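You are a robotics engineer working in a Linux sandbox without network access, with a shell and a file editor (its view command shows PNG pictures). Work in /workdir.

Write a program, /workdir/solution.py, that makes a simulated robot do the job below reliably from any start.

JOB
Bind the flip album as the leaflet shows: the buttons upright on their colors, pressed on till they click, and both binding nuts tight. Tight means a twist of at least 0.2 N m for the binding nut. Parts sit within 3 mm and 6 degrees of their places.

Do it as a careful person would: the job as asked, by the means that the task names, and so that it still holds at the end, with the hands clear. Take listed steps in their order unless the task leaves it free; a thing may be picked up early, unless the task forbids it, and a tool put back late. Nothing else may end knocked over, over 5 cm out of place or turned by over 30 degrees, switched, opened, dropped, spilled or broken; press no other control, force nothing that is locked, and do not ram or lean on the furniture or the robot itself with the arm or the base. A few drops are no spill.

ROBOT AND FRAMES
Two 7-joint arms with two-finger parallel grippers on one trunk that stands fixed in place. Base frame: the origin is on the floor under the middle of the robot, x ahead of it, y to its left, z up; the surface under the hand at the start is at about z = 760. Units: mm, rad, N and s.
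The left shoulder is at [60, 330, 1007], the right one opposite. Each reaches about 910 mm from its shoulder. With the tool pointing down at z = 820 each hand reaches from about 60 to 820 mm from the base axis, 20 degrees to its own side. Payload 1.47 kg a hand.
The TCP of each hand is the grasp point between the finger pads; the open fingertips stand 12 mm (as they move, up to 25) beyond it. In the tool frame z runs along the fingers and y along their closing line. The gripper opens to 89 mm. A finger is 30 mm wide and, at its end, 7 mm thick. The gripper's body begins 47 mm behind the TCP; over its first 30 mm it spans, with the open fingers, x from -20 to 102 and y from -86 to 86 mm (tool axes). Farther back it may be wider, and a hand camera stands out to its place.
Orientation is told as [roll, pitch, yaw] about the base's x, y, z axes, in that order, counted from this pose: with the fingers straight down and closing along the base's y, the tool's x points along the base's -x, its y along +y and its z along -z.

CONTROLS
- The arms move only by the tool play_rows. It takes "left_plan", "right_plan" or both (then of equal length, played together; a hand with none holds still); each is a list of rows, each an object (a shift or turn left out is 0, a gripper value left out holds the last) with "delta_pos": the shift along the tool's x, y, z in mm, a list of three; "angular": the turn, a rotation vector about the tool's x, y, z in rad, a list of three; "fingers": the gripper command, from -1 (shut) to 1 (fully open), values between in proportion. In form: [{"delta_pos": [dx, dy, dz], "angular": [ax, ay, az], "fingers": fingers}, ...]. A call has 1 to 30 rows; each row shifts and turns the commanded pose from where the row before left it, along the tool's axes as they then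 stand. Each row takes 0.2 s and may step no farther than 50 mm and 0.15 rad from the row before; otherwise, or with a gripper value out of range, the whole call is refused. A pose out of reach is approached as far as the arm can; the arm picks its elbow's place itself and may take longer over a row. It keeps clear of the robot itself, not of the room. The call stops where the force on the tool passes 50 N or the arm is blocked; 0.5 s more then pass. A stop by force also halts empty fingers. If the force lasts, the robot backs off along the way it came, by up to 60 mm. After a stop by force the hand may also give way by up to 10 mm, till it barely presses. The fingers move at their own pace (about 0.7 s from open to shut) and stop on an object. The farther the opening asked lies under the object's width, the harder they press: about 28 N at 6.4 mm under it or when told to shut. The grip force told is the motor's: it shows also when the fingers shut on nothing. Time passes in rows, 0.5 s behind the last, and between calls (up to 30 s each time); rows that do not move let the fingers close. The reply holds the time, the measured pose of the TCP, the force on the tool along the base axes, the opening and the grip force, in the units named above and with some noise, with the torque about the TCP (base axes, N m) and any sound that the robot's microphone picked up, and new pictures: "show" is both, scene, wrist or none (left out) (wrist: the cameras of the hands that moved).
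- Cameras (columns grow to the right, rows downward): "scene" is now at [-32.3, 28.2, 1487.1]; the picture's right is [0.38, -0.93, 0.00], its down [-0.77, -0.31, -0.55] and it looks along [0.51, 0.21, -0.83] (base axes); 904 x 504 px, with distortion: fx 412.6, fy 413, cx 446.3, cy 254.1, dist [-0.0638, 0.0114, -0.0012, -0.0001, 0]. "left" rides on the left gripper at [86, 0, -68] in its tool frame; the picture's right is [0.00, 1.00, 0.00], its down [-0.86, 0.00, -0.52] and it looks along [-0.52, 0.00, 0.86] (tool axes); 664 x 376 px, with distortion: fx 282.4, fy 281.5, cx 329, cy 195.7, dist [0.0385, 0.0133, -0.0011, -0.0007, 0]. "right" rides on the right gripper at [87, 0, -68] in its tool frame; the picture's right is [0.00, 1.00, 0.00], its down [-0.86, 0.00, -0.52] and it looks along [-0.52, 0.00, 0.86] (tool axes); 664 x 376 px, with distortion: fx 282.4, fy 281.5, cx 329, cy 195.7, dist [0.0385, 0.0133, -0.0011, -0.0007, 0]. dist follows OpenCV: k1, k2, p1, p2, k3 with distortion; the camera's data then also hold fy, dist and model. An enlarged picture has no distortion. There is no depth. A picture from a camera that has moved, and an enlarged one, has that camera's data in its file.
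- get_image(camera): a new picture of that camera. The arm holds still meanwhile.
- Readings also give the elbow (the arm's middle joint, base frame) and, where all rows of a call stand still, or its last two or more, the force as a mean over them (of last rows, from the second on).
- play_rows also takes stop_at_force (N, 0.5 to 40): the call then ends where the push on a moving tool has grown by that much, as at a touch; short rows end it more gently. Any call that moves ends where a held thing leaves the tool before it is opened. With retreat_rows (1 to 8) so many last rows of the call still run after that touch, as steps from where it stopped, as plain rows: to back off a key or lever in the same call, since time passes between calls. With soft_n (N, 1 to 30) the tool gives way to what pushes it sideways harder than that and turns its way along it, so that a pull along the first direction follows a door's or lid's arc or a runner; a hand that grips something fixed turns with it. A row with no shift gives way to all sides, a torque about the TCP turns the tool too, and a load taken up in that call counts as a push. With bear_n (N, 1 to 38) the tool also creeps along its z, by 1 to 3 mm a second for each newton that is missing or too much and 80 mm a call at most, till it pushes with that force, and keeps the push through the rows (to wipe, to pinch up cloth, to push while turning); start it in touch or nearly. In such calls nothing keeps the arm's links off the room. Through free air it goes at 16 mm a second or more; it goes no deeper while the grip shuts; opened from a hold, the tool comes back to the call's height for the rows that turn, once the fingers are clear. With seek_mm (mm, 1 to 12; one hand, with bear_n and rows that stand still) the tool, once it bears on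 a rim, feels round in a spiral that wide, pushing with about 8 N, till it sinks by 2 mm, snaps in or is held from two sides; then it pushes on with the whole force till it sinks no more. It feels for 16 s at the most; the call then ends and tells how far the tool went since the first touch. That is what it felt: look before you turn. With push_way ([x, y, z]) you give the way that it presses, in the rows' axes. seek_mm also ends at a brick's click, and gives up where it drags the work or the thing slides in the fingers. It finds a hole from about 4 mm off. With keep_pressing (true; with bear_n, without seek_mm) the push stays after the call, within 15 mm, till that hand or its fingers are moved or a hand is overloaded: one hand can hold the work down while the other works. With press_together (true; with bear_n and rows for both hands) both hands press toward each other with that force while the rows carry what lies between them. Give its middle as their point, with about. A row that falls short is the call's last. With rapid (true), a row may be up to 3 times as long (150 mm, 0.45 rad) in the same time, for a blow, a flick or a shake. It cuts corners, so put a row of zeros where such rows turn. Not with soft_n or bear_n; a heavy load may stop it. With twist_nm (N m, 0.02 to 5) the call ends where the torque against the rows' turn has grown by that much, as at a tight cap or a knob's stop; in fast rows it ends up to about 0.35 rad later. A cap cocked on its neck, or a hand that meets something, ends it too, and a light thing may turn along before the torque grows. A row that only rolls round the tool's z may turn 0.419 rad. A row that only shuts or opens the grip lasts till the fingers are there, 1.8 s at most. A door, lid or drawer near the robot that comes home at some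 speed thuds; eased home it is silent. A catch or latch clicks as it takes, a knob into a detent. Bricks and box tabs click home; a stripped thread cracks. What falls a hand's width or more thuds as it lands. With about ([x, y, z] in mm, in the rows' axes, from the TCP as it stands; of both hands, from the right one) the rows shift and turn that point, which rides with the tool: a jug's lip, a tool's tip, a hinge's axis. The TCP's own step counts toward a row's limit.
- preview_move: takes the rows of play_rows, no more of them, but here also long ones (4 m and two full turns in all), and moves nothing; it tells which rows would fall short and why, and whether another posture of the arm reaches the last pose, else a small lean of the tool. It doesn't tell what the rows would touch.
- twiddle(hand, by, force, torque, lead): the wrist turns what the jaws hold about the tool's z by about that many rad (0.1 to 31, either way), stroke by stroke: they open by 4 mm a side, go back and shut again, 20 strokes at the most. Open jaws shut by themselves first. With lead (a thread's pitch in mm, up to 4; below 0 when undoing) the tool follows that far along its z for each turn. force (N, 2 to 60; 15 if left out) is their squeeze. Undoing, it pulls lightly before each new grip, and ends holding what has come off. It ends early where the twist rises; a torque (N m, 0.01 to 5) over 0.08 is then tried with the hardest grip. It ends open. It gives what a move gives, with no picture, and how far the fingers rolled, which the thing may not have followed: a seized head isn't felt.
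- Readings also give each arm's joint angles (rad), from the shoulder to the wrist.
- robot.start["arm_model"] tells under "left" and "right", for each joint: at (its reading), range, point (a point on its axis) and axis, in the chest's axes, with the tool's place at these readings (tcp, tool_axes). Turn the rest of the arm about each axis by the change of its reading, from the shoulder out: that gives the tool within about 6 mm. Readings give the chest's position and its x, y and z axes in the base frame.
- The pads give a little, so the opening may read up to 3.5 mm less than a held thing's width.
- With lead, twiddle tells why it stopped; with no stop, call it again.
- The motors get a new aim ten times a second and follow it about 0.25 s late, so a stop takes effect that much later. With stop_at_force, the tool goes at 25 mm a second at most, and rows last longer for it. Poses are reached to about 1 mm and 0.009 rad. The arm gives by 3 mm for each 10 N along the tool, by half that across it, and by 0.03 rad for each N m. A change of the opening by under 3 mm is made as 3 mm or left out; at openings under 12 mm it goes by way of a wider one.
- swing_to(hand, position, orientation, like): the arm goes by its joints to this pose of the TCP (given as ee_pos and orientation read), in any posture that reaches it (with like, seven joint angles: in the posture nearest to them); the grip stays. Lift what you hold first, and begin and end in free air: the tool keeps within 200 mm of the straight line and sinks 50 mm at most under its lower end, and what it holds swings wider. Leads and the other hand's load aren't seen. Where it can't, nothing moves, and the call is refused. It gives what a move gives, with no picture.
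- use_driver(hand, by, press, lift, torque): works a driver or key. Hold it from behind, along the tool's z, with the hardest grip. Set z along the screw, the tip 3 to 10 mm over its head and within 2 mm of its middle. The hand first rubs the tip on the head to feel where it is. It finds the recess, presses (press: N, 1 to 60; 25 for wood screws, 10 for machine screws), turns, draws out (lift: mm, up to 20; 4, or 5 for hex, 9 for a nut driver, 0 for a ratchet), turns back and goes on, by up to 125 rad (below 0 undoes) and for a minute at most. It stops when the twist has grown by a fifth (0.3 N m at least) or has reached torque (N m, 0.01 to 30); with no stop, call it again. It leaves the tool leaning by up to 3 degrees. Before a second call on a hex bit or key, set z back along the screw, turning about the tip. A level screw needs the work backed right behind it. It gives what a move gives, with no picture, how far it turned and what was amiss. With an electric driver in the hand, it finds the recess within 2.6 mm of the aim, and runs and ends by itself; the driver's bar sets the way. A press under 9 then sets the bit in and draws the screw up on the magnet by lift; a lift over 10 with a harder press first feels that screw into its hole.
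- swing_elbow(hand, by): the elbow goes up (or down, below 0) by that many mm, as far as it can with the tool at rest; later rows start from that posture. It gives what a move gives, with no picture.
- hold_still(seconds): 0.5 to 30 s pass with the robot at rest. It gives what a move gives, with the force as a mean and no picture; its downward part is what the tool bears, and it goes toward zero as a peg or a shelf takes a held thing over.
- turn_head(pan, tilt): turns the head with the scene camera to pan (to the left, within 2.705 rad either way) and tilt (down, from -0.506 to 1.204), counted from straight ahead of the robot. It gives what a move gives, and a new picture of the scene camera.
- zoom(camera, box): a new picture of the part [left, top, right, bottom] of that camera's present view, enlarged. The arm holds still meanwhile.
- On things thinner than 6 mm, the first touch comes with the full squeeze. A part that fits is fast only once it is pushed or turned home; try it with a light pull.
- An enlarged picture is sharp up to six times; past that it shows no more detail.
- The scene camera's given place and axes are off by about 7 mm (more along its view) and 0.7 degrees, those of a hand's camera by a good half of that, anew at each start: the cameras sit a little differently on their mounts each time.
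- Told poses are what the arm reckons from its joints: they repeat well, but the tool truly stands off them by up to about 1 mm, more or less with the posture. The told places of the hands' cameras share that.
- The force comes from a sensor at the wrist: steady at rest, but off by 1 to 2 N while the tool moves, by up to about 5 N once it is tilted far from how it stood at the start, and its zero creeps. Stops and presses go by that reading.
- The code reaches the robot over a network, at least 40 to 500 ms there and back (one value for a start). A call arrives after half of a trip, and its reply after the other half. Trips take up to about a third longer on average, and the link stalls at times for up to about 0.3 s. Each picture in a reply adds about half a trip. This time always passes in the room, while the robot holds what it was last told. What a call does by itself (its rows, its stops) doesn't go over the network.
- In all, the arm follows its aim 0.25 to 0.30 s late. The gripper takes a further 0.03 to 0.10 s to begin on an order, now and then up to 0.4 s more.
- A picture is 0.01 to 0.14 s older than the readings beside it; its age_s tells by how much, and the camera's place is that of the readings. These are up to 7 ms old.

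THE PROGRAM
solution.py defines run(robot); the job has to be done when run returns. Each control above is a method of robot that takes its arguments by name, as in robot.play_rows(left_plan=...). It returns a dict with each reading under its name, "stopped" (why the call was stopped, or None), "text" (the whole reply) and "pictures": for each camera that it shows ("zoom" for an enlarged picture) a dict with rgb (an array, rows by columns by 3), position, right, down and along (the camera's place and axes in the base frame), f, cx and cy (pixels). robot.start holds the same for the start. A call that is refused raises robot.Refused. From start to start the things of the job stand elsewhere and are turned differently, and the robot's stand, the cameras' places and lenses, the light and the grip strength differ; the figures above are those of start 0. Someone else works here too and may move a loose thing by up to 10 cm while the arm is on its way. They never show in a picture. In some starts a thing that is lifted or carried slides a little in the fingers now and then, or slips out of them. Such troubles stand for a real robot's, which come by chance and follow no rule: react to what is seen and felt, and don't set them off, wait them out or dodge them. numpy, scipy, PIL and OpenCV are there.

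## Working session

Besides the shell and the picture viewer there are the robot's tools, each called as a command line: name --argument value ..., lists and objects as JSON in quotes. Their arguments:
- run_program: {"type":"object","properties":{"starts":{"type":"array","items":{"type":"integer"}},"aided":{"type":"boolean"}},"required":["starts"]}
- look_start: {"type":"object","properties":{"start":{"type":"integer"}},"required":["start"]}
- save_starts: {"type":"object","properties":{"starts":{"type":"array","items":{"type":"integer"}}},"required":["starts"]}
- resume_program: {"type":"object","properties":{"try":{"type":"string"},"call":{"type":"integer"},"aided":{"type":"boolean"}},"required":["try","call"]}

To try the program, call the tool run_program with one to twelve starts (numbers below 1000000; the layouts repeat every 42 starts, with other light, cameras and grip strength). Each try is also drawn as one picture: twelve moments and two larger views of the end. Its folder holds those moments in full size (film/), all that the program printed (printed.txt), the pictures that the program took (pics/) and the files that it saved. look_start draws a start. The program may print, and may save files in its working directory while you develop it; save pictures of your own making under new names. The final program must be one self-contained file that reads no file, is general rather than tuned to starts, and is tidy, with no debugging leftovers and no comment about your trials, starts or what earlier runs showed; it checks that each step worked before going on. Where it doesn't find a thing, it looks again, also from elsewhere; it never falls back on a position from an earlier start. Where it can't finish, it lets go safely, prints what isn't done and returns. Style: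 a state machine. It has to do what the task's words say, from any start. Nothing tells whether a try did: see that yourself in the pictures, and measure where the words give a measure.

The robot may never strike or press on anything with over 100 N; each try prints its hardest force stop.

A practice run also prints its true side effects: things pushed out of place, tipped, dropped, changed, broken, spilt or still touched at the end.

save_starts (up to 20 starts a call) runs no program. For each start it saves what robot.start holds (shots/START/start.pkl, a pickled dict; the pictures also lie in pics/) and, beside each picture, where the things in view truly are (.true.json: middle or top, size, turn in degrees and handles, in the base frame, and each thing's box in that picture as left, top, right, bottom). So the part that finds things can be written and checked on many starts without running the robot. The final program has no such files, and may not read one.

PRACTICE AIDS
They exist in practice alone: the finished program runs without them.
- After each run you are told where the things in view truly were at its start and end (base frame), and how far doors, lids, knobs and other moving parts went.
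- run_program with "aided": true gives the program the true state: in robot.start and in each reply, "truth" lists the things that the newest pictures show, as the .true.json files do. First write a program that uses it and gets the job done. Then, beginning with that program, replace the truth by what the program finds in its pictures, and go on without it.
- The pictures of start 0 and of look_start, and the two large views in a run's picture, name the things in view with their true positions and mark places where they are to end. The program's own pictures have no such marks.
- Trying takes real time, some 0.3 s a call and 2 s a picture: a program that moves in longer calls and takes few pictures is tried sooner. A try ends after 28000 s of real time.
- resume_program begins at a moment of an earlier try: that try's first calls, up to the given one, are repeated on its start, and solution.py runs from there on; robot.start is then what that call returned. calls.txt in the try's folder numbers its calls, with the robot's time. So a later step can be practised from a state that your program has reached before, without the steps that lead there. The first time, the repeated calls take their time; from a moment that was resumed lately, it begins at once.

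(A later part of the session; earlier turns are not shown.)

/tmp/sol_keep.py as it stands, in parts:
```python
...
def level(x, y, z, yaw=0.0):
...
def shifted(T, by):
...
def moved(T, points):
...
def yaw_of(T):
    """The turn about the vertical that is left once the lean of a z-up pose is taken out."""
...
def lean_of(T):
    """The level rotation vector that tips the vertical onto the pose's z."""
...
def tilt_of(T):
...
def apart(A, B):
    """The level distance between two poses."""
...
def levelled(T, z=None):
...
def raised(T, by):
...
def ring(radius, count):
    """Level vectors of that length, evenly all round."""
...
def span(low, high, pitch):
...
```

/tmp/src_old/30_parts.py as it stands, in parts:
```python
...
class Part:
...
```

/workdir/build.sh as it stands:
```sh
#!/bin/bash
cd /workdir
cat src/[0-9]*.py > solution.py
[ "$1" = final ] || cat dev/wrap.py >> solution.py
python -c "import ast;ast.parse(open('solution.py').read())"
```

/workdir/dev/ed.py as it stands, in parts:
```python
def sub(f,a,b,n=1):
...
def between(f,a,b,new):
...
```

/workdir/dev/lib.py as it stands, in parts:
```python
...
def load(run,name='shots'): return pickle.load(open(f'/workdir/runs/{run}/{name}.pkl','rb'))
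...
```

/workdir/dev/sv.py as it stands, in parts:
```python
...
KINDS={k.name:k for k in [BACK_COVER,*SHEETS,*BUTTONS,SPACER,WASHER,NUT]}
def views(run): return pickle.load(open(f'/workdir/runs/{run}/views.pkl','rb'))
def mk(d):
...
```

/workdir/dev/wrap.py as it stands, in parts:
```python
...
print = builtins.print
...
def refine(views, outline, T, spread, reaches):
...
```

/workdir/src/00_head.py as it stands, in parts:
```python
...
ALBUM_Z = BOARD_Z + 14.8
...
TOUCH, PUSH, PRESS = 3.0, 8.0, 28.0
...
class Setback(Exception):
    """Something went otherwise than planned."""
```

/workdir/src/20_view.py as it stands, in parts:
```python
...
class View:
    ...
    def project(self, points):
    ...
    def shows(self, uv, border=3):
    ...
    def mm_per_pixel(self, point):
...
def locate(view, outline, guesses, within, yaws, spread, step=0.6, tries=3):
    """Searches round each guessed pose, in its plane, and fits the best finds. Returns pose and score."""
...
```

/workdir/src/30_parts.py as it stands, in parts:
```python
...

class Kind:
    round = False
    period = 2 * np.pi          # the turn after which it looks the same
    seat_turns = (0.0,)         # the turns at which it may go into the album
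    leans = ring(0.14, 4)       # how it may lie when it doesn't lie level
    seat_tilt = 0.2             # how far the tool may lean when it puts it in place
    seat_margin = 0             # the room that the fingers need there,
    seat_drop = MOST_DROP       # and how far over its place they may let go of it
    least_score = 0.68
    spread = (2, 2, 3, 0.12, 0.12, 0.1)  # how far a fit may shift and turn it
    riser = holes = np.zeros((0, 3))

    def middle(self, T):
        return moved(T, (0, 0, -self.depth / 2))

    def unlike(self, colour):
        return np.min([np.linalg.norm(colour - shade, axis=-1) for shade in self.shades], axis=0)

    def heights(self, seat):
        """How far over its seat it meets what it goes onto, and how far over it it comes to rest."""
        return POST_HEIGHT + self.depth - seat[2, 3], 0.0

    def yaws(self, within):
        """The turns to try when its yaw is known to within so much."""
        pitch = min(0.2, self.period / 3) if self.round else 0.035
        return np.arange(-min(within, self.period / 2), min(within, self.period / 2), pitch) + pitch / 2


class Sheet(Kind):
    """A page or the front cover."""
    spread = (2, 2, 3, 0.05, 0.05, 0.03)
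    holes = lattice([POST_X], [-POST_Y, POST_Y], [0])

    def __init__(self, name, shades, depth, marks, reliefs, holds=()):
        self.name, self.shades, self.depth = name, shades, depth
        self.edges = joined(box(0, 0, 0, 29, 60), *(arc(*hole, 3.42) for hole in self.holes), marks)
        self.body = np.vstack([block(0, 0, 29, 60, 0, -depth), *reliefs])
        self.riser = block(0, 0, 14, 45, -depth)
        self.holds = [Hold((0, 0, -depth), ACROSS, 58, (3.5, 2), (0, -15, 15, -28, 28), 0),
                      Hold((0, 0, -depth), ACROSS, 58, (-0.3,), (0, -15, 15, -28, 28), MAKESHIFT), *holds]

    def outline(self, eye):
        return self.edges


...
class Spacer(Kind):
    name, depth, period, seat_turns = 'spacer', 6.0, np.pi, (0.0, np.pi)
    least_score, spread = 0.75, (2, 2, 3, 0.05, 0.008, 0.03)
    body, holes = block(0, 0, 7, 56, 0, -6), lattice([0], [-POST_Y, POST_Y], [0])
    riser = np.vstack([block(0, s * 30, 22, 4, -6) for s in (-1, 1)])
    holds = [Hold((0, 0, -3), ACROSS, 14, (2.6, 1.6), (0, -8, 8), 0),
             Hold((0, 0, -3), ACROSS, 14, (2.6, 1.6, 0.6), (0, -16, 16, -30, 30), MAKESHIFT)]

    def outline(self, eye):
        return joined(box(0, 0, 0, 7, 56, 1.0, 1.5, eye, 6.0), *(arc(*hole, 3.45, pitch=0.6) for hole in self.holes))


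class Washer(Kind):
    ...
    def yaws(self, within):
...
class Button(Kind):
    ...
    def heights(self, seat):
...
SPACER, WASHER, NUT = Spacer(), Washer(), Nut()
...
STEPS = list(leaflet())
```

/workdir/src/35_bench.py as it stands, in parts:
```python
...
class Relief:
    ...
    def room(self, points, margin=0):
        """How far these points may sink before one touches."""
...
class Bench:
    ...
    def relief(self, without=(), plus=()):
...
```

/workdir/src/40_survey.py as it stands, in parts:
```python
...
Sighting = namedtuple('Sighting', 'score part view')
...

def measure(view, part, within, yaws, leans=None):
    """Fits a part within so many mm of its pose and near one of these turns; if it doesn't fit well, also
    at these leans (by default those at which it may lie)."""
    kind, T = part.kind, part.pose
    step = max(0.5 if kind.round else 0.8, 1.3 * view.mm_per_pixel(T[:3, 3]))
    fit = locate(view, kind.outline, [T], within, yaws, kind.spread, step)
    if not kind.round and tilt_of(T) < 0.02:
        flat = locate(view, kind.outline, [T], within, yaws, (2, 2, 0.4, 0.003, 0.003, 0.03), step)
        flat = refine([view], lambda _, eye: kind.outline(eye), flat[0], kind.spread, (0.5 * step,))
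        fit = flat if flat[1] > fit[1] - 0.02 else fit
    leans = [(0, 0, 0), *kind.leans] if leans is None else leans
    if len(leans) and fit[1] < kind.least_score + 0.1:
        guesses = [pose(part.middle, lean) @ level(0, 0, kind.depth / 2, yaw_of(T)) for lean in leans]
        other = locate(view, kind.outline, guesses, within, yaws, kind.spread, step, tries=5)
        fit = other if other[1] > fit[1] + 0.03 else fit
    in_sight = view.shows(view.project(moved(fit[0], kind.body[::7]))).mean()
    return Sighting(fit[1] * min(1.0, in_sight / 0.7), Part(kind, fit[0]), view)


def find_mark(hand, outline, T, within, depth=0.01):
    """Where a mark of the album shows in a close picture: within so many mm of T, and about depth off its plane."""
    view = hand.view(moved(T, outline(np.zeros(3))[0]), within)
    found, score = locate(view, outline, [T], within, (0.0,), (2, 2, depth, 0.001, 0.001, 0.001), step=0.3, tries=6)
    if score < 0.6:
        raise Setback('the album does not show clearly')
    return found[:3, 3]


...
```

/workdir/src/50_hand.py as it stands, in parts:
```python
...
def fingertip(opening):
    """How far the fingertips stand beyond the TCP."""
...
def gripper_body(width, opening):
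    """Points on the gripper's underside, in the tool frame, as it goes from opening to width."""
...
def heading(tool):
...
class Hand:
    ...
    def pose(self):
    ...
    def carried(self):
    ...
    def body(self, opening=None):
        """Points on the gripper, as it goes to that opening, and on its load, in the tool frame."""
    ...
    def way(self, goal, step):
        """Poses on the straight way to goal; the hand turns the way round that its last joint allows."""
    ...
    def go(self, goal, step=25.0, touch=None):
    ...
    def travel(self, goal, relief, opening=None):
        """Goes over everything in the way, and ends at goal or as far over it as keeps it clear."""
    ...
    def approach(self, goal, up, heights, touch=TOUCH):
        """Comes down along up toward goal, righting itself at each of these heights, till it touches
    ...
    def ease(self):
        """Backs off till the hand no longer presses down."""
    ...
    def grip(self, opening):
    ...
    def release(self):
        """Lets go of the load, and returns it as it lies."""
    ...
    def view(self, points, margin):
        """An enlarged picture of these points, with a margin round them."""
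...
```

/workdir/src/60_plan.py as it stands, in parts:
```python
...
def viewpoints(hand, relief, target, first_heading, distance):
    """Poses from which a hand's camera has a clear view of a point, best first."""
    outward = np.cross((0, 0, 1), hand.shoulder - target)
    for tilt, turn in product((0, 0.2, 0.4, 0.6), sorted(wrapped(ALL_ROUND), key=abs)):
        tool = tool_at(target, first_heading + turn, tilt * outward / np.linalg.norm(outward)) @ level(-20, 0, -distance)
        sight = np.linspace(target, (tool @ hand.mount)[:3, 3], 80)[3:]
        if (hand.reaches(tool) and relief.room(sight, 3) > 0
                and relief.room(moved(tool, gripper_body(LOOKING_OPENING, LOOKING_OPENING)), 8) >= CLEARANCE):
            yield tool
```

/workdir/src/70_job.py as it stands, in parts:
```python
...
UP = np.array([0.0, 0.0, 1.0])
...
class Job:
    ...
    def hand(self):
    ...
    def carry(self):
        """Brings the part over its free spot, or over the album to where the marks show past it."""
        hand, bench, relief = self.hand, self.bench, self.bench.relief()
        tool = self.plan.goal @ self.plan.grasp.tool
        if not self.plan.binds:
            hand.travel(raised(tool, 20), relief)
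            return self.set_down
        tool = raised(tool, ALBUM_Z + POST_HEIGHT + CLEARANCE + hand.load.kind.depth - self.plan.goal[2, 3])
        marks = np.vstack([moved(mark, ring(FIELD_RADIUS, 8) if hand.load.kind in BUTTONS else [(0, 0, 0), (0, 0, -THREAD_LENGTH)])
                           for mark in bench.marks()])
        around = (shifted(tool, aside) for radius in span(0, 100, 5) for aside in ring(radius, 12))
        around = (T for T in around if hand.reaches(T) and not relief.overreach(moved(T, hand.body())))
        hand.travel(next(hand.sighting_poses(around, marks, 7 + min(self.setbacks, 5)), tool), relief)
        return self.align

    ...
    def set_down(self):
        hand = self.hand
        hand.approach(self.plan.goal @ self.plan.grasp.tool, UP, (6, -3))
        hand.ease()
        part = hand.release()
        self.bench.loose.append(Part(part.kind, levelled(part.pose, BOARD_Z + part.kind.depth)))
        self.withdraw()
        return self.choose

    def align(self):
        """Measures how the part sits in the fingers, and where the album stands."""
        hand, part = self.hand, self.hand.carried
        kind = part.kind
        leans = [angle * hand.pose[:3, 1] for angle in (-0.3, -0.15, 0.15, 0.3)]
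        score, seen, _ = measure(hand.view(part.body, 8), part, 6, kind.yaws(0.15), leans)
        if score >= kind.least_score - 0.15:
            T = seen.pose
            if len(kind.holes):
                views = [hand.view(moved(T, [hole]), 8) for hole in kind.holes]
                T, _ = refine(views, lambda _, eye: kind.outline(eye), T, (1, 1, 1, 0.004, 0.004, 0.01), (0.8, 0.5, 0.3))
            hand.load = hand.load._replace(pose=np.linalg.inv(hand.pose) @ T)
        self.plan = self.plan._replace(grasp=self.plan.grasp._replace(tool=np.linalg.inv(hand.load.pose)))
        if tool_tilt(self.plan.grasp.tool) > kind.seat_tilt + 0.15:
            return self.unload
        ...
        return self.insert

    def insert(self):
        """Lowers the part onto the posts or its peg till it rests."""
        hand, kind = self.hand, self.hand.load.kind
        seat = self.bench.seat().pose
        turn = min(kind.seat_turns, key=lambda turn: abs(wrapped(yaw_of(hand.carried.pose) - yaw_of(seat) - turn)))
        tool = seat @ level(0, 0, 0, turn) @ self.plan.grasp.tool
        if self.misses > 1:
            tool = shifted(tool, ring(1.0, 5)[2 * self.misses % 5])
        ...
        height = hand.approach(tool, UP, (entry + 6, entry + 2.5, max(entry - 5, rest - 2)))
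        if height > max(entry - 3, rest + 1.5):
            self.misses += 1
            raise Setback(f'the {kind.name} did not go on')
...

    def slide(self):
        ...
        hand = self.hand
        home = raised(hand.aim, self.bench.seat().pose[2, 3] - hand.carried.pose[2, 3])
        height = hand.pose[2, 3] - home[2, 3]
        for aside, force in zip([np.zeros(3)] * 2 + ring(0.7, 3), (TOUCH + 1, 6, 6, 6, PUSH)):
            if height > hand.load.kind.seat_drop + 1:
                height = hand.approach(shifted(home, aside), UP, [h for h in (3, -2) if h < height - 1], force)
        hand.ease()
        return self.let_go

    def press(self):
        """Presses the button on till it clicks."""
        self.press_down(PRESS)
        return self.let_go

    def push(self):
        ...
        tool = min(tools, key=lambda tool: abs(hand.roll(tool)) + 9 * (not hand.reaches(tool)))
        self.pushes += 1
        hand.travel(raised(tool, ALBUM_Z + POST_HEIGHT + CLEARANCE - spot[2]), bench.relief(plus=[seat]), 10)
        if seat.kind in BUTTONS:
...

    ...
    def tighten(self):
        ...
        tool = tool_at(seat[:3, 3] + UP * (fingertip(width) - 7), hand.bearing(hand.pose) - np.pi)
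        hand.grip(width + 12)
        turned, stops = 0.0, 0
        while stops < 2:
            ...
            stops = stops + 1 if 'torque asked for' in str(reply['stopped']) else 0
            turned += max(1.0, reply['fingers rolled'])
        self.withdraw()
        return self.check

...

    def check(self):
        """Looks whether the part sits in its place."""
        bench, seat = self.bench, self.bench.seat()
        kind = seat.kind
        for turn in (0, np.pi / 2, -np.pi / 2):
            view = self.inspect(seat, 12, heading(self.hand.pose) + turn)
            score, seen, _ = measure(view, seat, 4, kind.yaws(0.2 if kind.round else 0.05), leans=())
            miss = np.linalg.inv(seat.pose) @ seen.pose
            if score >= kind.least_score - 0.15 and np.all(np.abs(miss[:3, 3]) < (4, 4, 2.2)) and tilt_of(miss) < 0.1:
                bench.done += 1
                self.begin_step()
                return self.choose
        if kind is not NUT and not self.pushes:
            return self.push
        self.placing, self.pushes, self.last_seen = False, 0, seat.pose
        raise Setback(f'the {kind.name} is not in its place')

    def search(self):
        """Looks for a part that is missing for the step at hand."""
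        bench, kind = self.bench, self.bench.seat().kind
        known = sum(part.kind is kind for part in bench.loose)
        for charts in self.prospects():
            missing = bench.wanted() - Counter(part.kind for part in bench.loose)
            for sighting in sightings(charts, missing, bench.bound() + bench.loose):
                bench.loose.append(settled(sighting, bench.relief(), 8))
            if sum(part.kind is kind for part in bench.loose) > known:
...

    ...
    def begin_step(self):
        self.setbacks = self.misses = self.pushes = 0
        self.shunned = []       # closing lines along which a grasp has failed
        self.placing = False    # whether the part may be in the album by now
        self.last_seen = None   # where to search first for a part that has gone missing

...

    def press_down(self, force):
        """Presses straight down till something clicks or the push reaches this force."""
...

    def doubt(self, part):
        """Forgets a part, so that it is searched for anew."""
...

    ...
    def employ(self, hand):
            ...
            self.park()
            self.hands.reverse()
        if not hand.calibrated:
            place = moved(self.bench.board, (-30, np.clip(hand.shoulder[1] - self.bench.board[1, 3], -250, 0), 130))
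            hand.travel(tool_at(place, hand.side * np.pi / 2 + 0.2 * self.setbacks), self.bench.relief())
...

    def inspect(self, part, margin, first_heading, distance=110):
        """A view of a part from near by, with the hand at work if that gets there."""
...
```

View /workdir/pics/m.png

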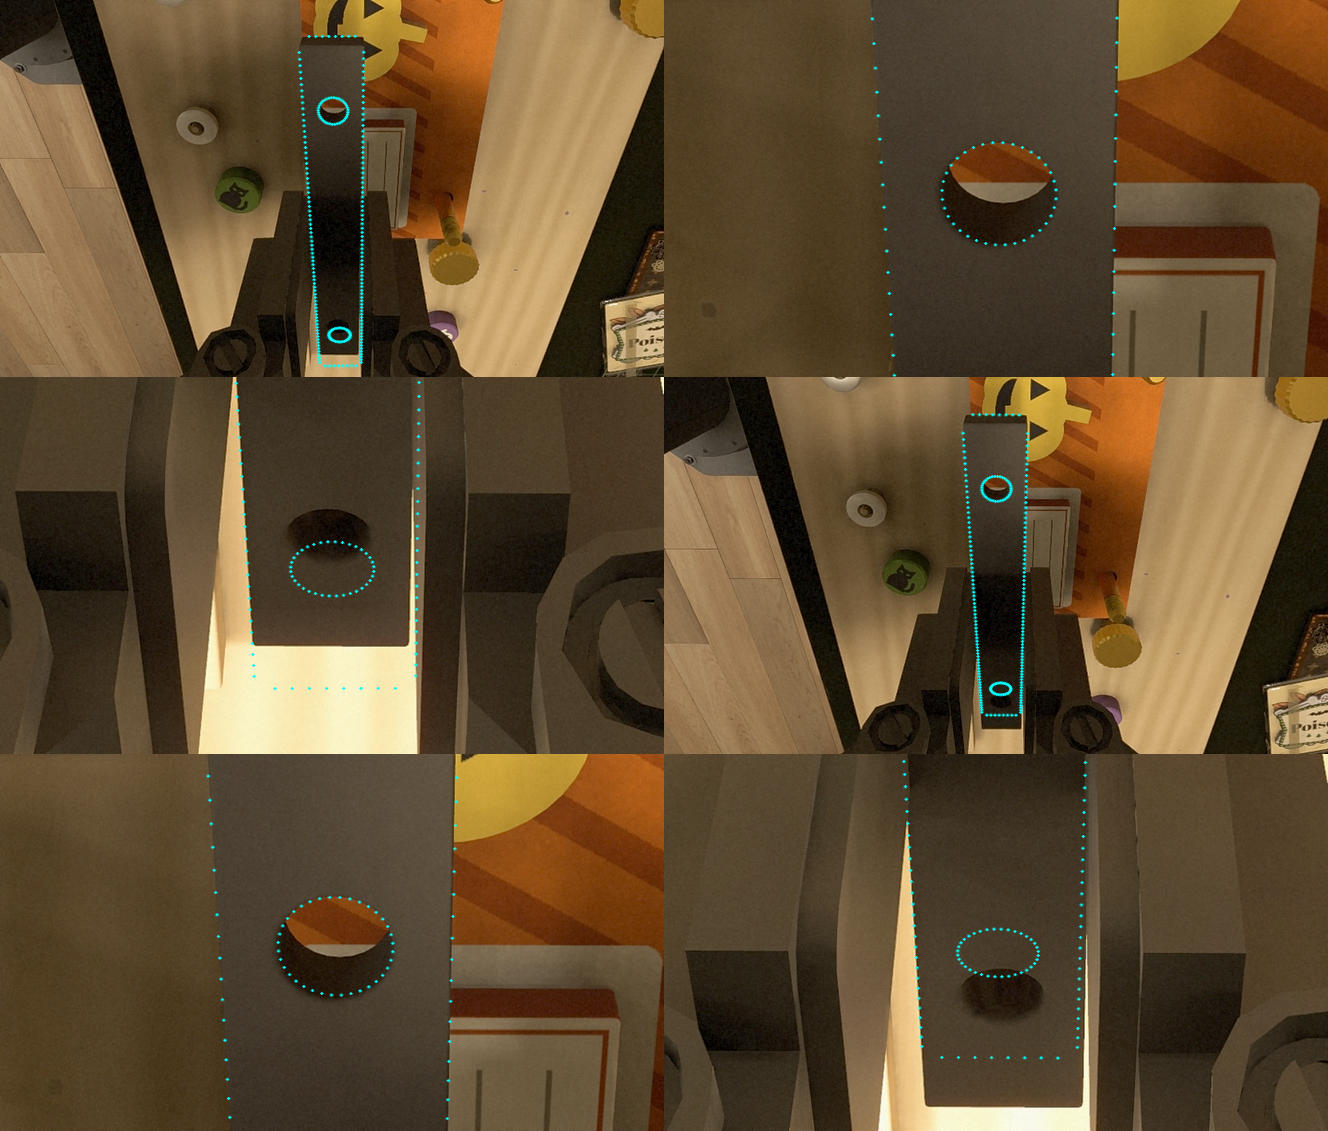

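```bash
cd /workdir/dev; export OMP_NUM_THREADS=1 OPENBLAS_NUM_THREADS=1; grep -h "holes#" ../runs/026_*/log.txt ../runs/024_*/log.txt | awk '{print $3}' | sort -n | tr '\n' ' '; echo; cat > h1.py <<'E'
from sv import *
np.set_printoptions(precision=2,suppress=True,linewidth=200)
V=views('026_start13')
for i in (65,70):
    d=V[i]; v=mk(d); T=d['T'][0]; k=SPACER
    print('prior',T[:3,3],np.degrees(lean_of(T)), tilt_of(T))
    step=max(0.8,1.3*v.mm_per_pixel(T[:3,3]))
    for name,sp in (('free',k.spread),('flat',(2,2,0.4,0.003,0.003,0.03))):
        f=locate(v,k.outline,[T],6,k.yaws(0.15),sp,step)
        print(name,round(f[1],2),f[0][:3,3],np.degrees(lean_of(f[0])))
    for a in (-0.1,-0.05,0,0.05,0.1):
      for dz in (-2,0,2):
        f=refine([v],lambda _,e:k.outline(e),T@pose((0,0,dz),(a,0,0)),k.spread,step*np.array([3,2,1.4,.9,.7]))
        print(a,dz,round(f[1],2),f[0][:3,3],np.degrees(lean_of(f[0])))
E
python h1.py
```

```text
0.50 0.60 0.66 0.66 0.66 0.70 0.76 0.77 0.77 0.78 0.78 0.78 0.79 0.79 0.79 0.85 0.86 0.88 0.88 0.89 0.89 0.90 0.90 0.90 0.91 0.91 0.92 0.92 0.92 0.93 0.93 0.93 0.93 0.93 0.94 0.94 0.94 0.94 0.94 0.94 0.95 0.95 0.95 0.95 0.96 0.97 0.97 0.97 0.97 0.97 0.97 0.98 0.98 0.98 0.98 0.98 0.98 0.98 0.98 0.98 0.98 0.98 0.99 0.99 0.99 0.99 
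prior [606.1  107.09 849.75] [0. 0. 0.] 0.0
free 0.65 [606.31 106.74 848.37] [-2.14  0.15  0.  ]
flat 0.57 [606.41 107.71 849.  ] [-0.41 -0.02 -0.  ]
-0.1 -2 0.61 [605.9  104.84 844.06] [ 4.48  0.05 -0.  ]
-0.1 0 0.78 [605.95 104.36 845.73] [ 0.8  -0.08  0.  ]
-0.1 2 0.79 [605.95 104.37 845.75] [ 0.81 -0.09 -0.  ]
-0.05 -2 0.78 [605.99 106.5  846.58] [ 0.05 -0.14  0.  ]
-0.05 0 0.78 [605.98 106.5  846.57] [ 0.05 -0.14 -0.  ]
-0.05 2 0.79 [605.95 104.35 845.72] [ 0.79 -0.08  0.  ]
0 -2 0.78 [605.98 106.49 846.56] [ 0.04 -0.15  0.  ]
0 0 0.79 [605.99 106.5  846.59] [ 0.06 -0.13 -0.  ]
0 2 0.69 [606.37 106.73 849.14] [-3.44  0.    0.  ]
0.05 -2 0.78 [605.98 106.49 846.56] [ 0.03 -0.14  0.  ]
0.05 0 0.69 [606.37 106.71 849.13] [-3.47  0.03 -0.  ]
0.05 2 0.64 [606.5  106.77 850.43] [-5.56 -0.12  0.  ]
0.1 -2 0.69 [606.37 106.7  849.11] [-3.49  0.03 -0.  ]
0.1 0 0.64 [606.49 106.76 850.41] [-5.57 -0.09  0.  ]
0.1 2 0.64 [606.49 106.77 850.42] [-5.55 -0.07 -0.  ]
prior [605.28 107.27 850.33] [0.09 0.14 0.  ] 0.0029024314202296606
free 0.65 [605.28 106.94 849.62] [0.1 0.2 0. ]
flat 0.65 [605.29 107.   849.73] [0.13 0.14 0.  ]
-0.1 -2 0.76 [604.92 107.07 846.91] [ 4.31  0.19 -0.  ]
-0.1 0 0.86 [604.99 106.87 848.16] [ 2.05 -0.07  0.  ]
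-0.1 2 0.8 [604.95 104.78 847.26] [2.91 0.06 0.  ]
-0.05 -2 0.86 [604.99 106.86 848.14] [ 2.04 -0.08  0.  ]
-0.05 0 0.85 [604.99 106.87 848.15] [ 2.05 -0.09  0.  ]
-0.05 2 0.86 [604.99 106.87 848.16] [ 2.05 -0.09  0.  ]
0 -2 0.85 [604.99 106.85 848.13] [ 2.03 -0.09  0.  ]
0 0 0.72 [605.01 106.84 848.15] [ 1.93 -0.03 -0.  ]
0 2 0.67 [605.33 106.93 850.72] [-1.59  0.06 -0.  ]
0.05 -2 0.63 [605.1  106.85 848.84] [ 0.95 -0.06  0.  ]
0.05 0 0.67 [605.33 106.92 850.71] [-1.61  0.08 -0.  ]
0.05 2 0.63 [605.48 107.02 852.01] [-3.42 -0.08 -0.  ]
0.1 -2 0.55 [605.42 108.65 850.06] [-4.72  0.14  0.  ]
0.1 0 0.63 [605.48 107.01 851.99] [-3.43 -0.06  0.  ]
0.1 2 0.64 [605.48 107.01 852.01] [-3.42 -0.06 -0.  ]
```

```bash
cd /workdir; export OMP_NUM_THREADS=1 OPENBLAS_NUM_THREADS=1; cat > /tmp/e1.py <<'E'
from ed import *
between('40_survey.py','def measure(view','def find_mark','''def measure(view, part, within, yaws, guesses=None):
    """Fits a part within so many mm of its pose and near one of these turns, and also from the other guessed
    poses. By default those are the leans at which it may lie, tried only if it doesn't fit well."""
    kind, T = part.kind, part.pose
    step = max(0.5 if kind.round else 0.8, 1.3 * view.mm_per_pixel(T[:3, 3]))
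    fit = locate(view, kind.outline, [T], within, yaws, kind.spread, step)
    if not kind.round and tilt_of(T) < 0.02:
        flat = locate(view, kind.outline, [T], within, yaws, (2, 2, 0.4, 0.003, 0.003, 0.03), step)
        flat = refine([view], lambda _, eye: kind.outline(eye), flat[0], kind.spread, (0.5 * step,))
        fit = flat if flat[1] > fit[1] - 0.02 else fit
    if guesses is None and fit[1] < kind.least_score + 0.1:
        guesses = [pose(part.middle, lean) @ level(0, 0, kind.depth / 2, yaw_of(T)) for lean in ((0, 0, 0), *kind.leans)]
    if guesses:
        other = locate(view, kind.outline, guesses, within, yaws, kind.spread, step, tries=6)
        fit = other if other[1] > fit[1] + 0.03 else fit
    in_sight = view.shows(view.project(moved(fit[0], kind.body[::7]))).mean()
    return Sighting(fit[1] * min(1.0, in_sight / 0.7), Part(kind, fit[0]), view)


def measure_load(hand):
    """The pose of the part in a hand, which may have slid or turned between the fingers; None if it doesn't show."""
    part, tool = hand.carried, hand.pose
    kind, pads = part.kind, moved(tool, (0, 0, fingertip(hand.opening) - 3))
    slips = [pose(pads + sink * tool[:3, 2], angle * tool[:3, 1]) @ pose(-pads) @ part.pose
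             for sink, angle in product((-1.5, 0, 1.5, 3, 4.5), kind.swings)]
    score, seen, _ = measure(hand.view(part.body, 8), part, 7, kind.yaws(0.2 if kind.round else 0.05), slips)
    T = seen.pose
    if len(kind.holes):
        views = [hand.view(moved(T, [hole]), 8) for hole in kind.holes]
        T, score = refine(views, lambda _, eye: kind.outline(eye), T, (1, 1, 1, 0.01, 0.004, 0.01), (1.2, 0.8, 0.5, 0.3))
    return T if score >= kind.least_score - 0.15 else None


''')
sub('30_parts.py',"    seat_tilt = 0.2 ","    swings = (0, -0.15, 0.15, -0.3, 0.3)  # and how it may turn between the fingers\n    seat_tilt = 0.2 ")
sub('30_parts.py',"""    spread = (2, 2, 3, 0.05, 0.05, 0.03)
""","""    spread, swings = (2, 2, 3, 0.05, 0.05, 0.03), FINE_SWINGS
""")
sub('30_parts.py',"least_score, spread = 0.75, (2, 2, 3, 0.05, 0.008, 0.03)","least_score, spread, swings = 0.75, (2, 2, 3, 0.05, 0.008, 0.03), FINE_SWINGS")
sub('30_parts.py',"\n\nclass Kind:","\nFINE_SWINGS = span(-0.3, 0.3, 0.04)\n\n\nclass Kind:")
between('70_job.py','''        hand, part = self.hand, self.hand.carried
        kind = part.kind
        leans''',"        self.plan = self.plan._replace(grasp",'''        hand, kind = self.hand, self.hand.load.kind
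        seen = measure_load(hand)
        if seen is not None:
            hand.load = hand.load._replace(pose=np.linalg.inv(hand.pose) @ seen)
''')
sub('70_job.py',"kind.yaws(0.2 if kind.round else 0.05), leans=())","kind.yaws(0.2 if kind.round else 0.05), guesses=())")
sub('60_plan.py',"[:3, 3], 80)[3:]","[:3, 3], 80)[6:]")
E
cat dev/ed.py; PYTHONPATH=dev python /tmp/e1.py; sed -n 8,16p src/30_parts.py; head -20 dev/lib.py
```

```text
def sub(f,a,b,n=1):
    f='/workdir/src/'+f if '/' not in f else f
    s=open(f).read(); assert a in s,(f,a); open(f,'w').write(s.replace(a,b) if n==0 else s.replace(a,b,n))
def between(f,a,b,new):
    f='/workdir/src/'+f if '/' not in f else f
    s=open(f).read(); i=s.index(a); j=s.index(b,i) if b else len(s); open(f,'w').write(s[:i]+new+s[j:])
Hold = namedtuple('Hold', 'centre headings width depths offsets cost')
ACROSS = (np.pi / 2, -np.pi / 2)
ALL_ROUND, HALF_ROUND = np.radians(np.arange(0, 360, 15)), np.radians(np.arange(0, 180, 3))

FINE_SWINGS = span(-0.3, 0.3, 0.04)


class Kind:
    round = False
import sys,pickle,glob,time; sys.path.insert(0,'/workdir/dev')
import numpy as np, cv2
from scipy.spatial.transform import Rotation
from scipy import ndimage
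from show import grid
np.set_printoptions(precision=2,suppress=True,linewidth=200)
FAINTEST_EDGE=0.8; FAIR_EDGE=3.0; CLEAR_EDGE=5.0
for f in sorted(glob.glob('/workdir/src/[0-9]*.py')): exec(compile(open(f).read(),f,'exec'))
def load(run,name='shots'): return pickle.load(open(f'/workdir/runs/{run}/{name}.pkl','rb'))
def draw(view,T,outline,im=None,col=(0,255,255),gam=0.7):
    im=(255*(view.rgb/255.)**gam).astype(np.uint8) if im is None else im
    P,_=outline(view,moved(np.linalg.inv(T),view.camera[:3,3]))
    for u,v in view.project(moved(T,P)):
        if abs(u)<1e4 and abs(v)<1e4: cv2.circle(im,(int(u*16),int(v*16)),14,col,-1,cv2.LINE_AA,4)
    return im
def desc(T): return f'{T[:3,3]} yaw {np.degrees(yaw_of(T)):.1f} lean {np.degrees(lean_of(T)[:2])}'
_t=np.arcsin(0.5175)
MOUNT0=pose((86.55,0,-67.5)); MOUNT0[:3,:3]=np.array([[0,1,0],[-np.cos(_t),0,-np.sin(_t)],[-np.sin(_t),0,np.cos(_t)]]).T
def gridded(v,T,half,res,step=10,gam=0.7):
    im=(255*(v.flattened(T,half,res)[0]/255.)**gam).astype(np.uint8)[::-1,::-1].copy(); ov=im.copy(); H,W=im.shape[:2]
```

```bash
cd /workdir; export OMP_NUM_THREADS=1 OPENBLAS_NUM_THREADS=1; python - <<'E'
import sys; sys.path.insert(0,'dev')
from ed import *
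sub('30_parts.py',"np.radians(np.arange(0, 180, 3))\n\nFINE_SWINGS = span(-0.3, 0.3, 0.04)","np.radians(np.arange(0, 180, 3))\nFINE_SWINGS = np.linspace(-0.28, 0.28, 15)")
E
cd dev; cat > h2.py <<'E'
from sv import *
import lib
class H: pass
for run in sys.argv[1:]:
    V=views(run)
    for i,d in enumerate(V):
        if d['tag']!='measure' or i+1>=len(V) or V[i+1]['tag'] not in('holes','mark') : continue
        k=KINDS[d['kind']]
        vs=[mk(x) for x in V[i:i+3] if x['tag']!='mark']
        h=H(); h.carried=Part(k,d['T'][0]); h.pose=d['tool']; h.opening=d['opening']; it=iter(vs); h.view=lambda *a: next(it)
        if len(k.holes) and len(vs)<3: continue
        sc=[]
        r0=lib.refine
        def r1(*a):
            o=r0(*a); sc.append(o[1]); return o
        lib.refine=r1
        t=time.process_time(); T=measure_load(h); t=time.process_time()-t
        lib.refine=r0
        old=V[i+1]['T'][1] if len(k.holes) else d['T'][1]
        if T is None: print(run,i,k.name,'NONE'); continue
        n=k.name; p=Part(k,T)
        tt=[t for t in d['truth'] if t['name'].split()[0]==n.split()[0] or n in t['name']]
        c=p.middle+(T[:3,2]*3 if 'page' in n else T[:3,2]*2.2 if 'cover' in n else 0)
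        tr=min(tt,key=lambda t:np.linalg.norm(c-t['centre'])) if tt else None
        print(run[-7:],i,n[:6],f'{sc[-1] if len(k.holes) else max(sc):.2f} cpu {t:.1f} vs prior',T[:3,3]-d['T'][0][:3,3],'vs old',T[:3,3]-old[:3,3],f'tilt {np.degrees(tilt_of(T)):.1f} true',tr and tr['tilt'],tr and c-tr['centre'])
E
python h2.py 026_start13 026_start5 | sed 's/  */ /g'
```

```text
start13 6 spacer 0.88 cpu 0.8 vs prior [-0.01 -0.51 0.09] vs old [0. 0. 0.01] tilt 0.6 true 1 [-0.89 -0.72 -0.85]
start13 13 green 0.97 cpu 1.1 vs prior [-0.03 0.81 0.36] vs old [-0. -0. 0.] tilt 1.0 true 1 [-0.83 -0.91 0.56]
start13 20 spacer 0.91 cpu 0.8 vs prior [-0.04 0.01 -0.14] vs old [-0. -0.01 0.02] tilt 0.5 true 0 [-0.87 -0.77 -0.14]
start13 27 cream 0.93 cpu 1.1 vs prior [-0.05 -0.08 0.27] vs old [-0. -0. 0.] tilt 1.1 true 1 [-0.46 -0.28 -0.08]
start13 35 spacer 0.94 cpu 0.8 vs prior [-0.04 0.61 1.06] vs old [-0. -0.02 0.03] tilt 0.7 true 0 [-0.71 -1.2 0.23]
start13 42 purple 0.98 cpu 1.1 vs prior [-0.04 -0.05 -0.2 ] vs old [-0. -0. 0.] tilt 0.3 true 0 [-1.24 -0.42 -0.52]
start13 50 spacer 0.86 cpu 0.8 vs prior [ 0.01 -0.38 -0.42] vs old [0. 0.02 0.02] tilt 0.2 true 0 [-0.58 -0.9 -0.35]
start13 57 orange 0.99 cpu 1.1 vs prior [-0.06 0.34 0.72] vs old [-0. -0. 0.] tilt 1.9 true 2 [-0.5 -0.58 -0.25]
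start13 65 spacer 0.88 cpu 0.8 vs prior [-0.01 -0.07 -2.6 ] vs old [-0.19 0.11 -1.46] tilt 0.5 true 0 [-0.89 0.04 -1.85]
start13 70 spacer 0.87 cpu 0.8 vs prior [-0.17 0.14 -1.5 ] vs old [ 0.19 -0.39 1.64] tilt 2.5 true 2 [-0.88 -0.47 -1.17]
start13 77 front 0.97 cpu 1.1 vs prior [-0.03 0.58 0.11] vs old [-0. -0.01 0.01] tilt 1.3 true 2 [-1.55 -0.52 -0.83]
start13 84 pumpki 0.84 cpu 0.3 vs prior [-0.26 0.04 -1.06] vs old [-0. 0. -0.] tilt 0.2 true 0 [-0.3 0.72 -0.68]
start13 90 ghost 0.88 cpu 0.3 vs prior [-0.04 0.29 -0.24] vs old [-0. 0. -0.] tilt 0.6 true 0 [-1.28 0.25 -0.93]
start13 94 cat bu 0.78 cpu 0.3 vs prior [-0.04 0.78 -0.22] vs old [-0. 0. -0.] tilt 2.7 true 2 [-1.06 -1.09 -2.12]
start13 98 bat bu 0.87 cpu 0.3 vs prior [ 0.04 -0.08 -0.42] vs old [ 0. -0. -0.] tilt 0.8 true 1 [-0.76 0.4 -1.76]
start13 102 washer 0.78 cpu 0.2 vs prior [ 0.14 -0.06 -0.28] vs old [0. 0. 0.] tilt 0.9 true 1 [-0.97 -0.84 -1.44]
start13 107 washer 0.79 cpu 0.2 vs prior [-0.55 0.1 -0.05] vs old [0. 0. 0.] tilt 0.6 true 0 [-0.35 -0.32 -0.89]
_start5 6 spacer 0.95 cpu 0.8 vs prior [ 0.05 -1.04 -0.65] vs old [0. 0.01 0.02] tilt 0.6 true 1 [ 0.84 -0.9 -1.32]
_start5 13 green 0.98 cpu 1.2 vs prior [ 0. -0.19 -0.16] vs old [ 0. 0. -0.] tilt 0.6 true 1 [ 0. 0.56 -0.55]
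_start5 20 spacer 0.93 cpu 0.8 vs prior [ 0.04 -0.42 -0.18] vs old [-0. 0.05 0.14] tilt 0.4 true 0 [ 0.26 0.34 -0.85]
_start5 27 cream 0.90 cpu 1.1 vs prior [-0.05 0.39 -0.99] vs old [ 0. -0. 0.01] tilt 1.1 true 1 [ 0. 0.94 -0.15]
_start5 34 spacer 0.93 cpu 0.8 vs prior [ 0.03 -0.7 -0.74] vs old [0. 0.01 0.04] tilt 0.7 true 1 [ 0.38 0.27 -1.08]
_start5 41 purple 0.98 cpu 1.1 vs prior [0.04 0.96 0.69] vs old [-0. -0. 0.] tilt 2.3 true 2 [ 1.15 -0.69 -0.79]
_start5 48 spacer 0.95 cpu 0.8 vs prior [ 0.04 1.19 -0.06] vs old [-0. 0. 0.01] tilt 0.5 true 1 [-0.13 0.02 -1.13]
_start5 56 orange 0.99 cpu 1.1 vs prior [-0.01 0.41 0.25] vs old [ 0. 0. -0.01] tilt 0.8 true 1 [-0.38 0.23 -0.42]
_start5 63 spacer 0.93 cpu 0.8 vs prior [ 0.04 -0.3 -0.35] vs old [0. 0.01 0.03] tilt 0.2 true 0 [ 0.79 0.03 -0.14]
_start5 70 front 0.97 cpu 1.1 vs prior [-0.04 0.57 -0.6 ] vs old [-0.01 -0.01 0.02] tilt 1.0 true 1 [ 0.04 0.45 -0.3 ]
_start5 77 pumpki 0.86 cpu 0.3 vs prior [ 0. 0.61 -0.06] vs old [-0. 0. -0.] tilt 1.1 true 2 [ 0.03 0.97 -0.47]
_start5 82 ghost 0.76 cpu 0.3 vs prior [ 0.02 -0.42 -0.12] vs old [-0. -0. -0.] tilt 0.9 true 0 [ 0.13 -0.46 -0.84]
_start5 86 cat bu 0.86 cpu 0.3 vs prior [-0.02 0.69 0.25] vs old [ 0. -0. 0.] tilt 0.8 true 1 [-0.62 -0.46 -0.47]
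_start5 92 bat bu 0.90 cpu 0.3 vs prior [ 0.03 -1.01 -0.45] vs old [ 0. -0. 0.] tilt 1.5 true 1 [ 0.22 -0.43 0.4 ]
_start5 96 washer 0.79 cpu 0.2 vs prior [-0.84 0.2 -0.23] vs old [0. 0. 0.] tilt 0.4 true 0 [-0.38 0.41 -0.15]
```

```bash
cd /workdir; export OMP_NUM_THREADS=1 OPENBLAS_NUM_THREADS=1; cat > /tmp/e2.py <<'E'
from ed import *
f='70_job.py'
sub(f,'''        if height > max(entry - 3, rest + 1.5):
''','''        if height > max(entry - 3, rest + 1.5) or (kind is NUT and height < rest - 1.7):
''')
between(f,'''        home = raised(hand.aim, self''','''                height = hand.approach(shifted(home''','''        home = raised(hand.aim, self.bench.seat().pose[2, 3] - hand.carried.pose[2, 3])
        height, width = hand.pose[2, 3] - home[2, 3], hand.load.width
        lowest = max(0, -self.bench.relief().room(moved(home, gripper_body(width, width))))
        for aside, force in zip([np.zeros(3)] * 2 + ring(0.7, 3), (TOUCH + 1, 6, 6, 6, PUSH)):
            if height > lowest + 3.5:
''')
sub(f,'''        self.press_down(PRESS)
        return self.let_go
''','''        self.press_down()
        return self.let_go
''')
sub(f,'''        self.pushes += 1
        hand.travel(raised''','''        hand.travel(raised''')
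sub(f,"                self.press_down(PRESS)\n","                self.press_down()\n")
sub(f,'''            turned += max(1.0, reply['fingers rolled'])
''','''            turned += max(1.0, reply['fingers rolled'])
        self.fast = True
''')
sub(f,'''        hand.grip(width + 12)
        turned''','''        hand.travel(raised(tool, 25), self.bench.relief(plus=[Part(NUT, raised(seat, 7))]), width + 12)
        turned''')
sub(f,'''        hand.release()
        return self.tighten''','''        hand.release()
        hand.grip(2 * NUT.radius + 12)
        return self.tighten''')
between(f,'''    def check(self):''','''    def search(self):''','''    def check(self):
        """Looks whether the part sits in its place, and helps it there if it is on its way."""
        bench, kind = self.bench, self.bench.seat().kind
        _, rest = kind.heights(STEPS[bench.done].seat)
        started = False
        for turn in (0, np.pi / 2, -np.pi / 2):
            view = self.inspect(bench.seat(), 12, heading(self.hand.pose) + turn)
            seat = bench.seat()
            higher = [raised(seat.pose, height) for height in span(0, rest, 3.5)[1:]]
            score, seen, _ = measure(view, seat, 4, kind.yaws(0.2 if kind.round else 0.05), higher)
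            miss = np.linalg.inv(seat.pose) @ seen.pose
            if score >= kind.least_score - 0.15 and apart(seat.pose, seen.pose) < 4:
                started = True
                if abs(miss[2, 3]) < 2.2 and tilt_of(miss) < 0.1 and (self.fast or not rest):
                    bench.done += 1
                    self.begin_step()
                    return self.choose
        if self.helps < 2 and (started or not (rest or self.helps)):
            self.helps += 1
            return self.tighten if kind is NUT else self.push
        if not (started and kind is NUT):
            self.placing, self.fast, self.helps, self.last_seen = False, False, 0, seat.pose
        raise Setback(f'the {kind.name} is not in its place')

''')
sub(f,"self.setbacks = self.misses = self.pushes = 0","self.setbacks = self.misses = self.helps = 0")
sub(f,"""        self.last_seen = None   # where""","""        self.fast = False       # whether the button has been pressed on, or the nut turned tight
        self.last_seen = None   # where""")
between(f,'''    def press_down(self, force):''','''    def doubt(''','''    def press_down(self):
        """Presses straight down till something clicks or the push is as hard as a button can need."""
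        hand, lowest = self.hand, self.bench.seat().pose[2, 3] + fingertip(self.hand.opening) - 12
        self.link.heard = ''
        for _ in range(4):
            hard = hand.go(raised(hand.aim, -8), 0.8, PRESS - hand.push) or hand.push > PRESS - 5
            self.fast = 'snap' in self.link.heard or (hard and self.helps > 0)
            if hard or self.fast or hand.pose[2, 3] < lowest:
                break
        hand.ease()

''')
sub(f,'''            self.hands.reverse()
''','''            self.hands.reverse()
            self.bench.album = levelled(self.bench.album, ALBUM_Z)  # each arm reckons heights a little differently
''')
E
PYTHONPATH=dev python /tmp/e2.py; ./build.sh; sed -n '/def start_nut/,/def let_go/p' src/70_job.py
```

```text
    def start_nut(self):
        """Turns the nut about its post as far as the wrist goes, so that the thread takes it."""
        hand = self.hand
        axis, tool = hand.carried.pose[:3, 3], hand.aim
        hand.play([pose(axis - UP * turn * THREAD_PITCH / (2 * np.pi), (0, 0, -turn)) @ pose(-axis) @ tool
                   for turn in span(0, hand.present_roll() + MAX_ROLL - 0.5, 0.14)[1:]])
        hand.release()
        hand.grip(2 * NUT.radius + 12)
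        return self.tighten

    def tighten(self):
        """Screws the nut down till the twist stops two strokes in a row."""
        hand, seat = self.hand, self.bench.seat().pose
        width = 2 * NUT.radius
        tool = tool_at(seat[:3, 3] + UP * (fingertip(width) - 7), hand.bearing(hand.pose) - np.pi)
        hand.travel(raised(tool, 25), self.bench.relief(plus=[Part(NUT, raised(seat, 7))]), width + 12)
        turned, stops = 0.0, 0
        while stops < 2:
            if turned > MOST_NUT_TURN:
                raise Setback('the nut does not get tight')
            hand.go(raised(tool, hand.pose[2, 3] - tool[2, 3]))
            hand.go(tool, 2.0)
            reply = self.link.call('twiddle', hand=hand.name, by=1.5 if stops else 12, force=15, torque=NUT_TORQUE, lead=THREAD_PITCH)
            hand.aim = hand.pose
            stops = stops + 1 if 'torque asked for' in str(reply['stopped']) else 0
            turned += max(1.0, reply['fingers rolled'])
        self.fast = True
        self.withdraw()
        return self.check

    def let_go(self):
```

```bash
cd /workdir; export OMP_NUM_THREADS=1 OPENBLAS_NUM_THREADS=1; cat > /tmp/e3.py <<'E'
from ed import *
f='70_job.py'
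sub(f,"        hand.grip(2 * NUT.radius + 12)\n","")
sub(f,"""            hand.go(tool, 2.0)
""","""            if hand.approach(tool, UP, (0,)) > 3:
                raise Setback('the fingers do not get round the nut')
""")
E
PYTHONPATH=dev python /tmp/e3.py; ./build.sh
```

```text
(no output)
```

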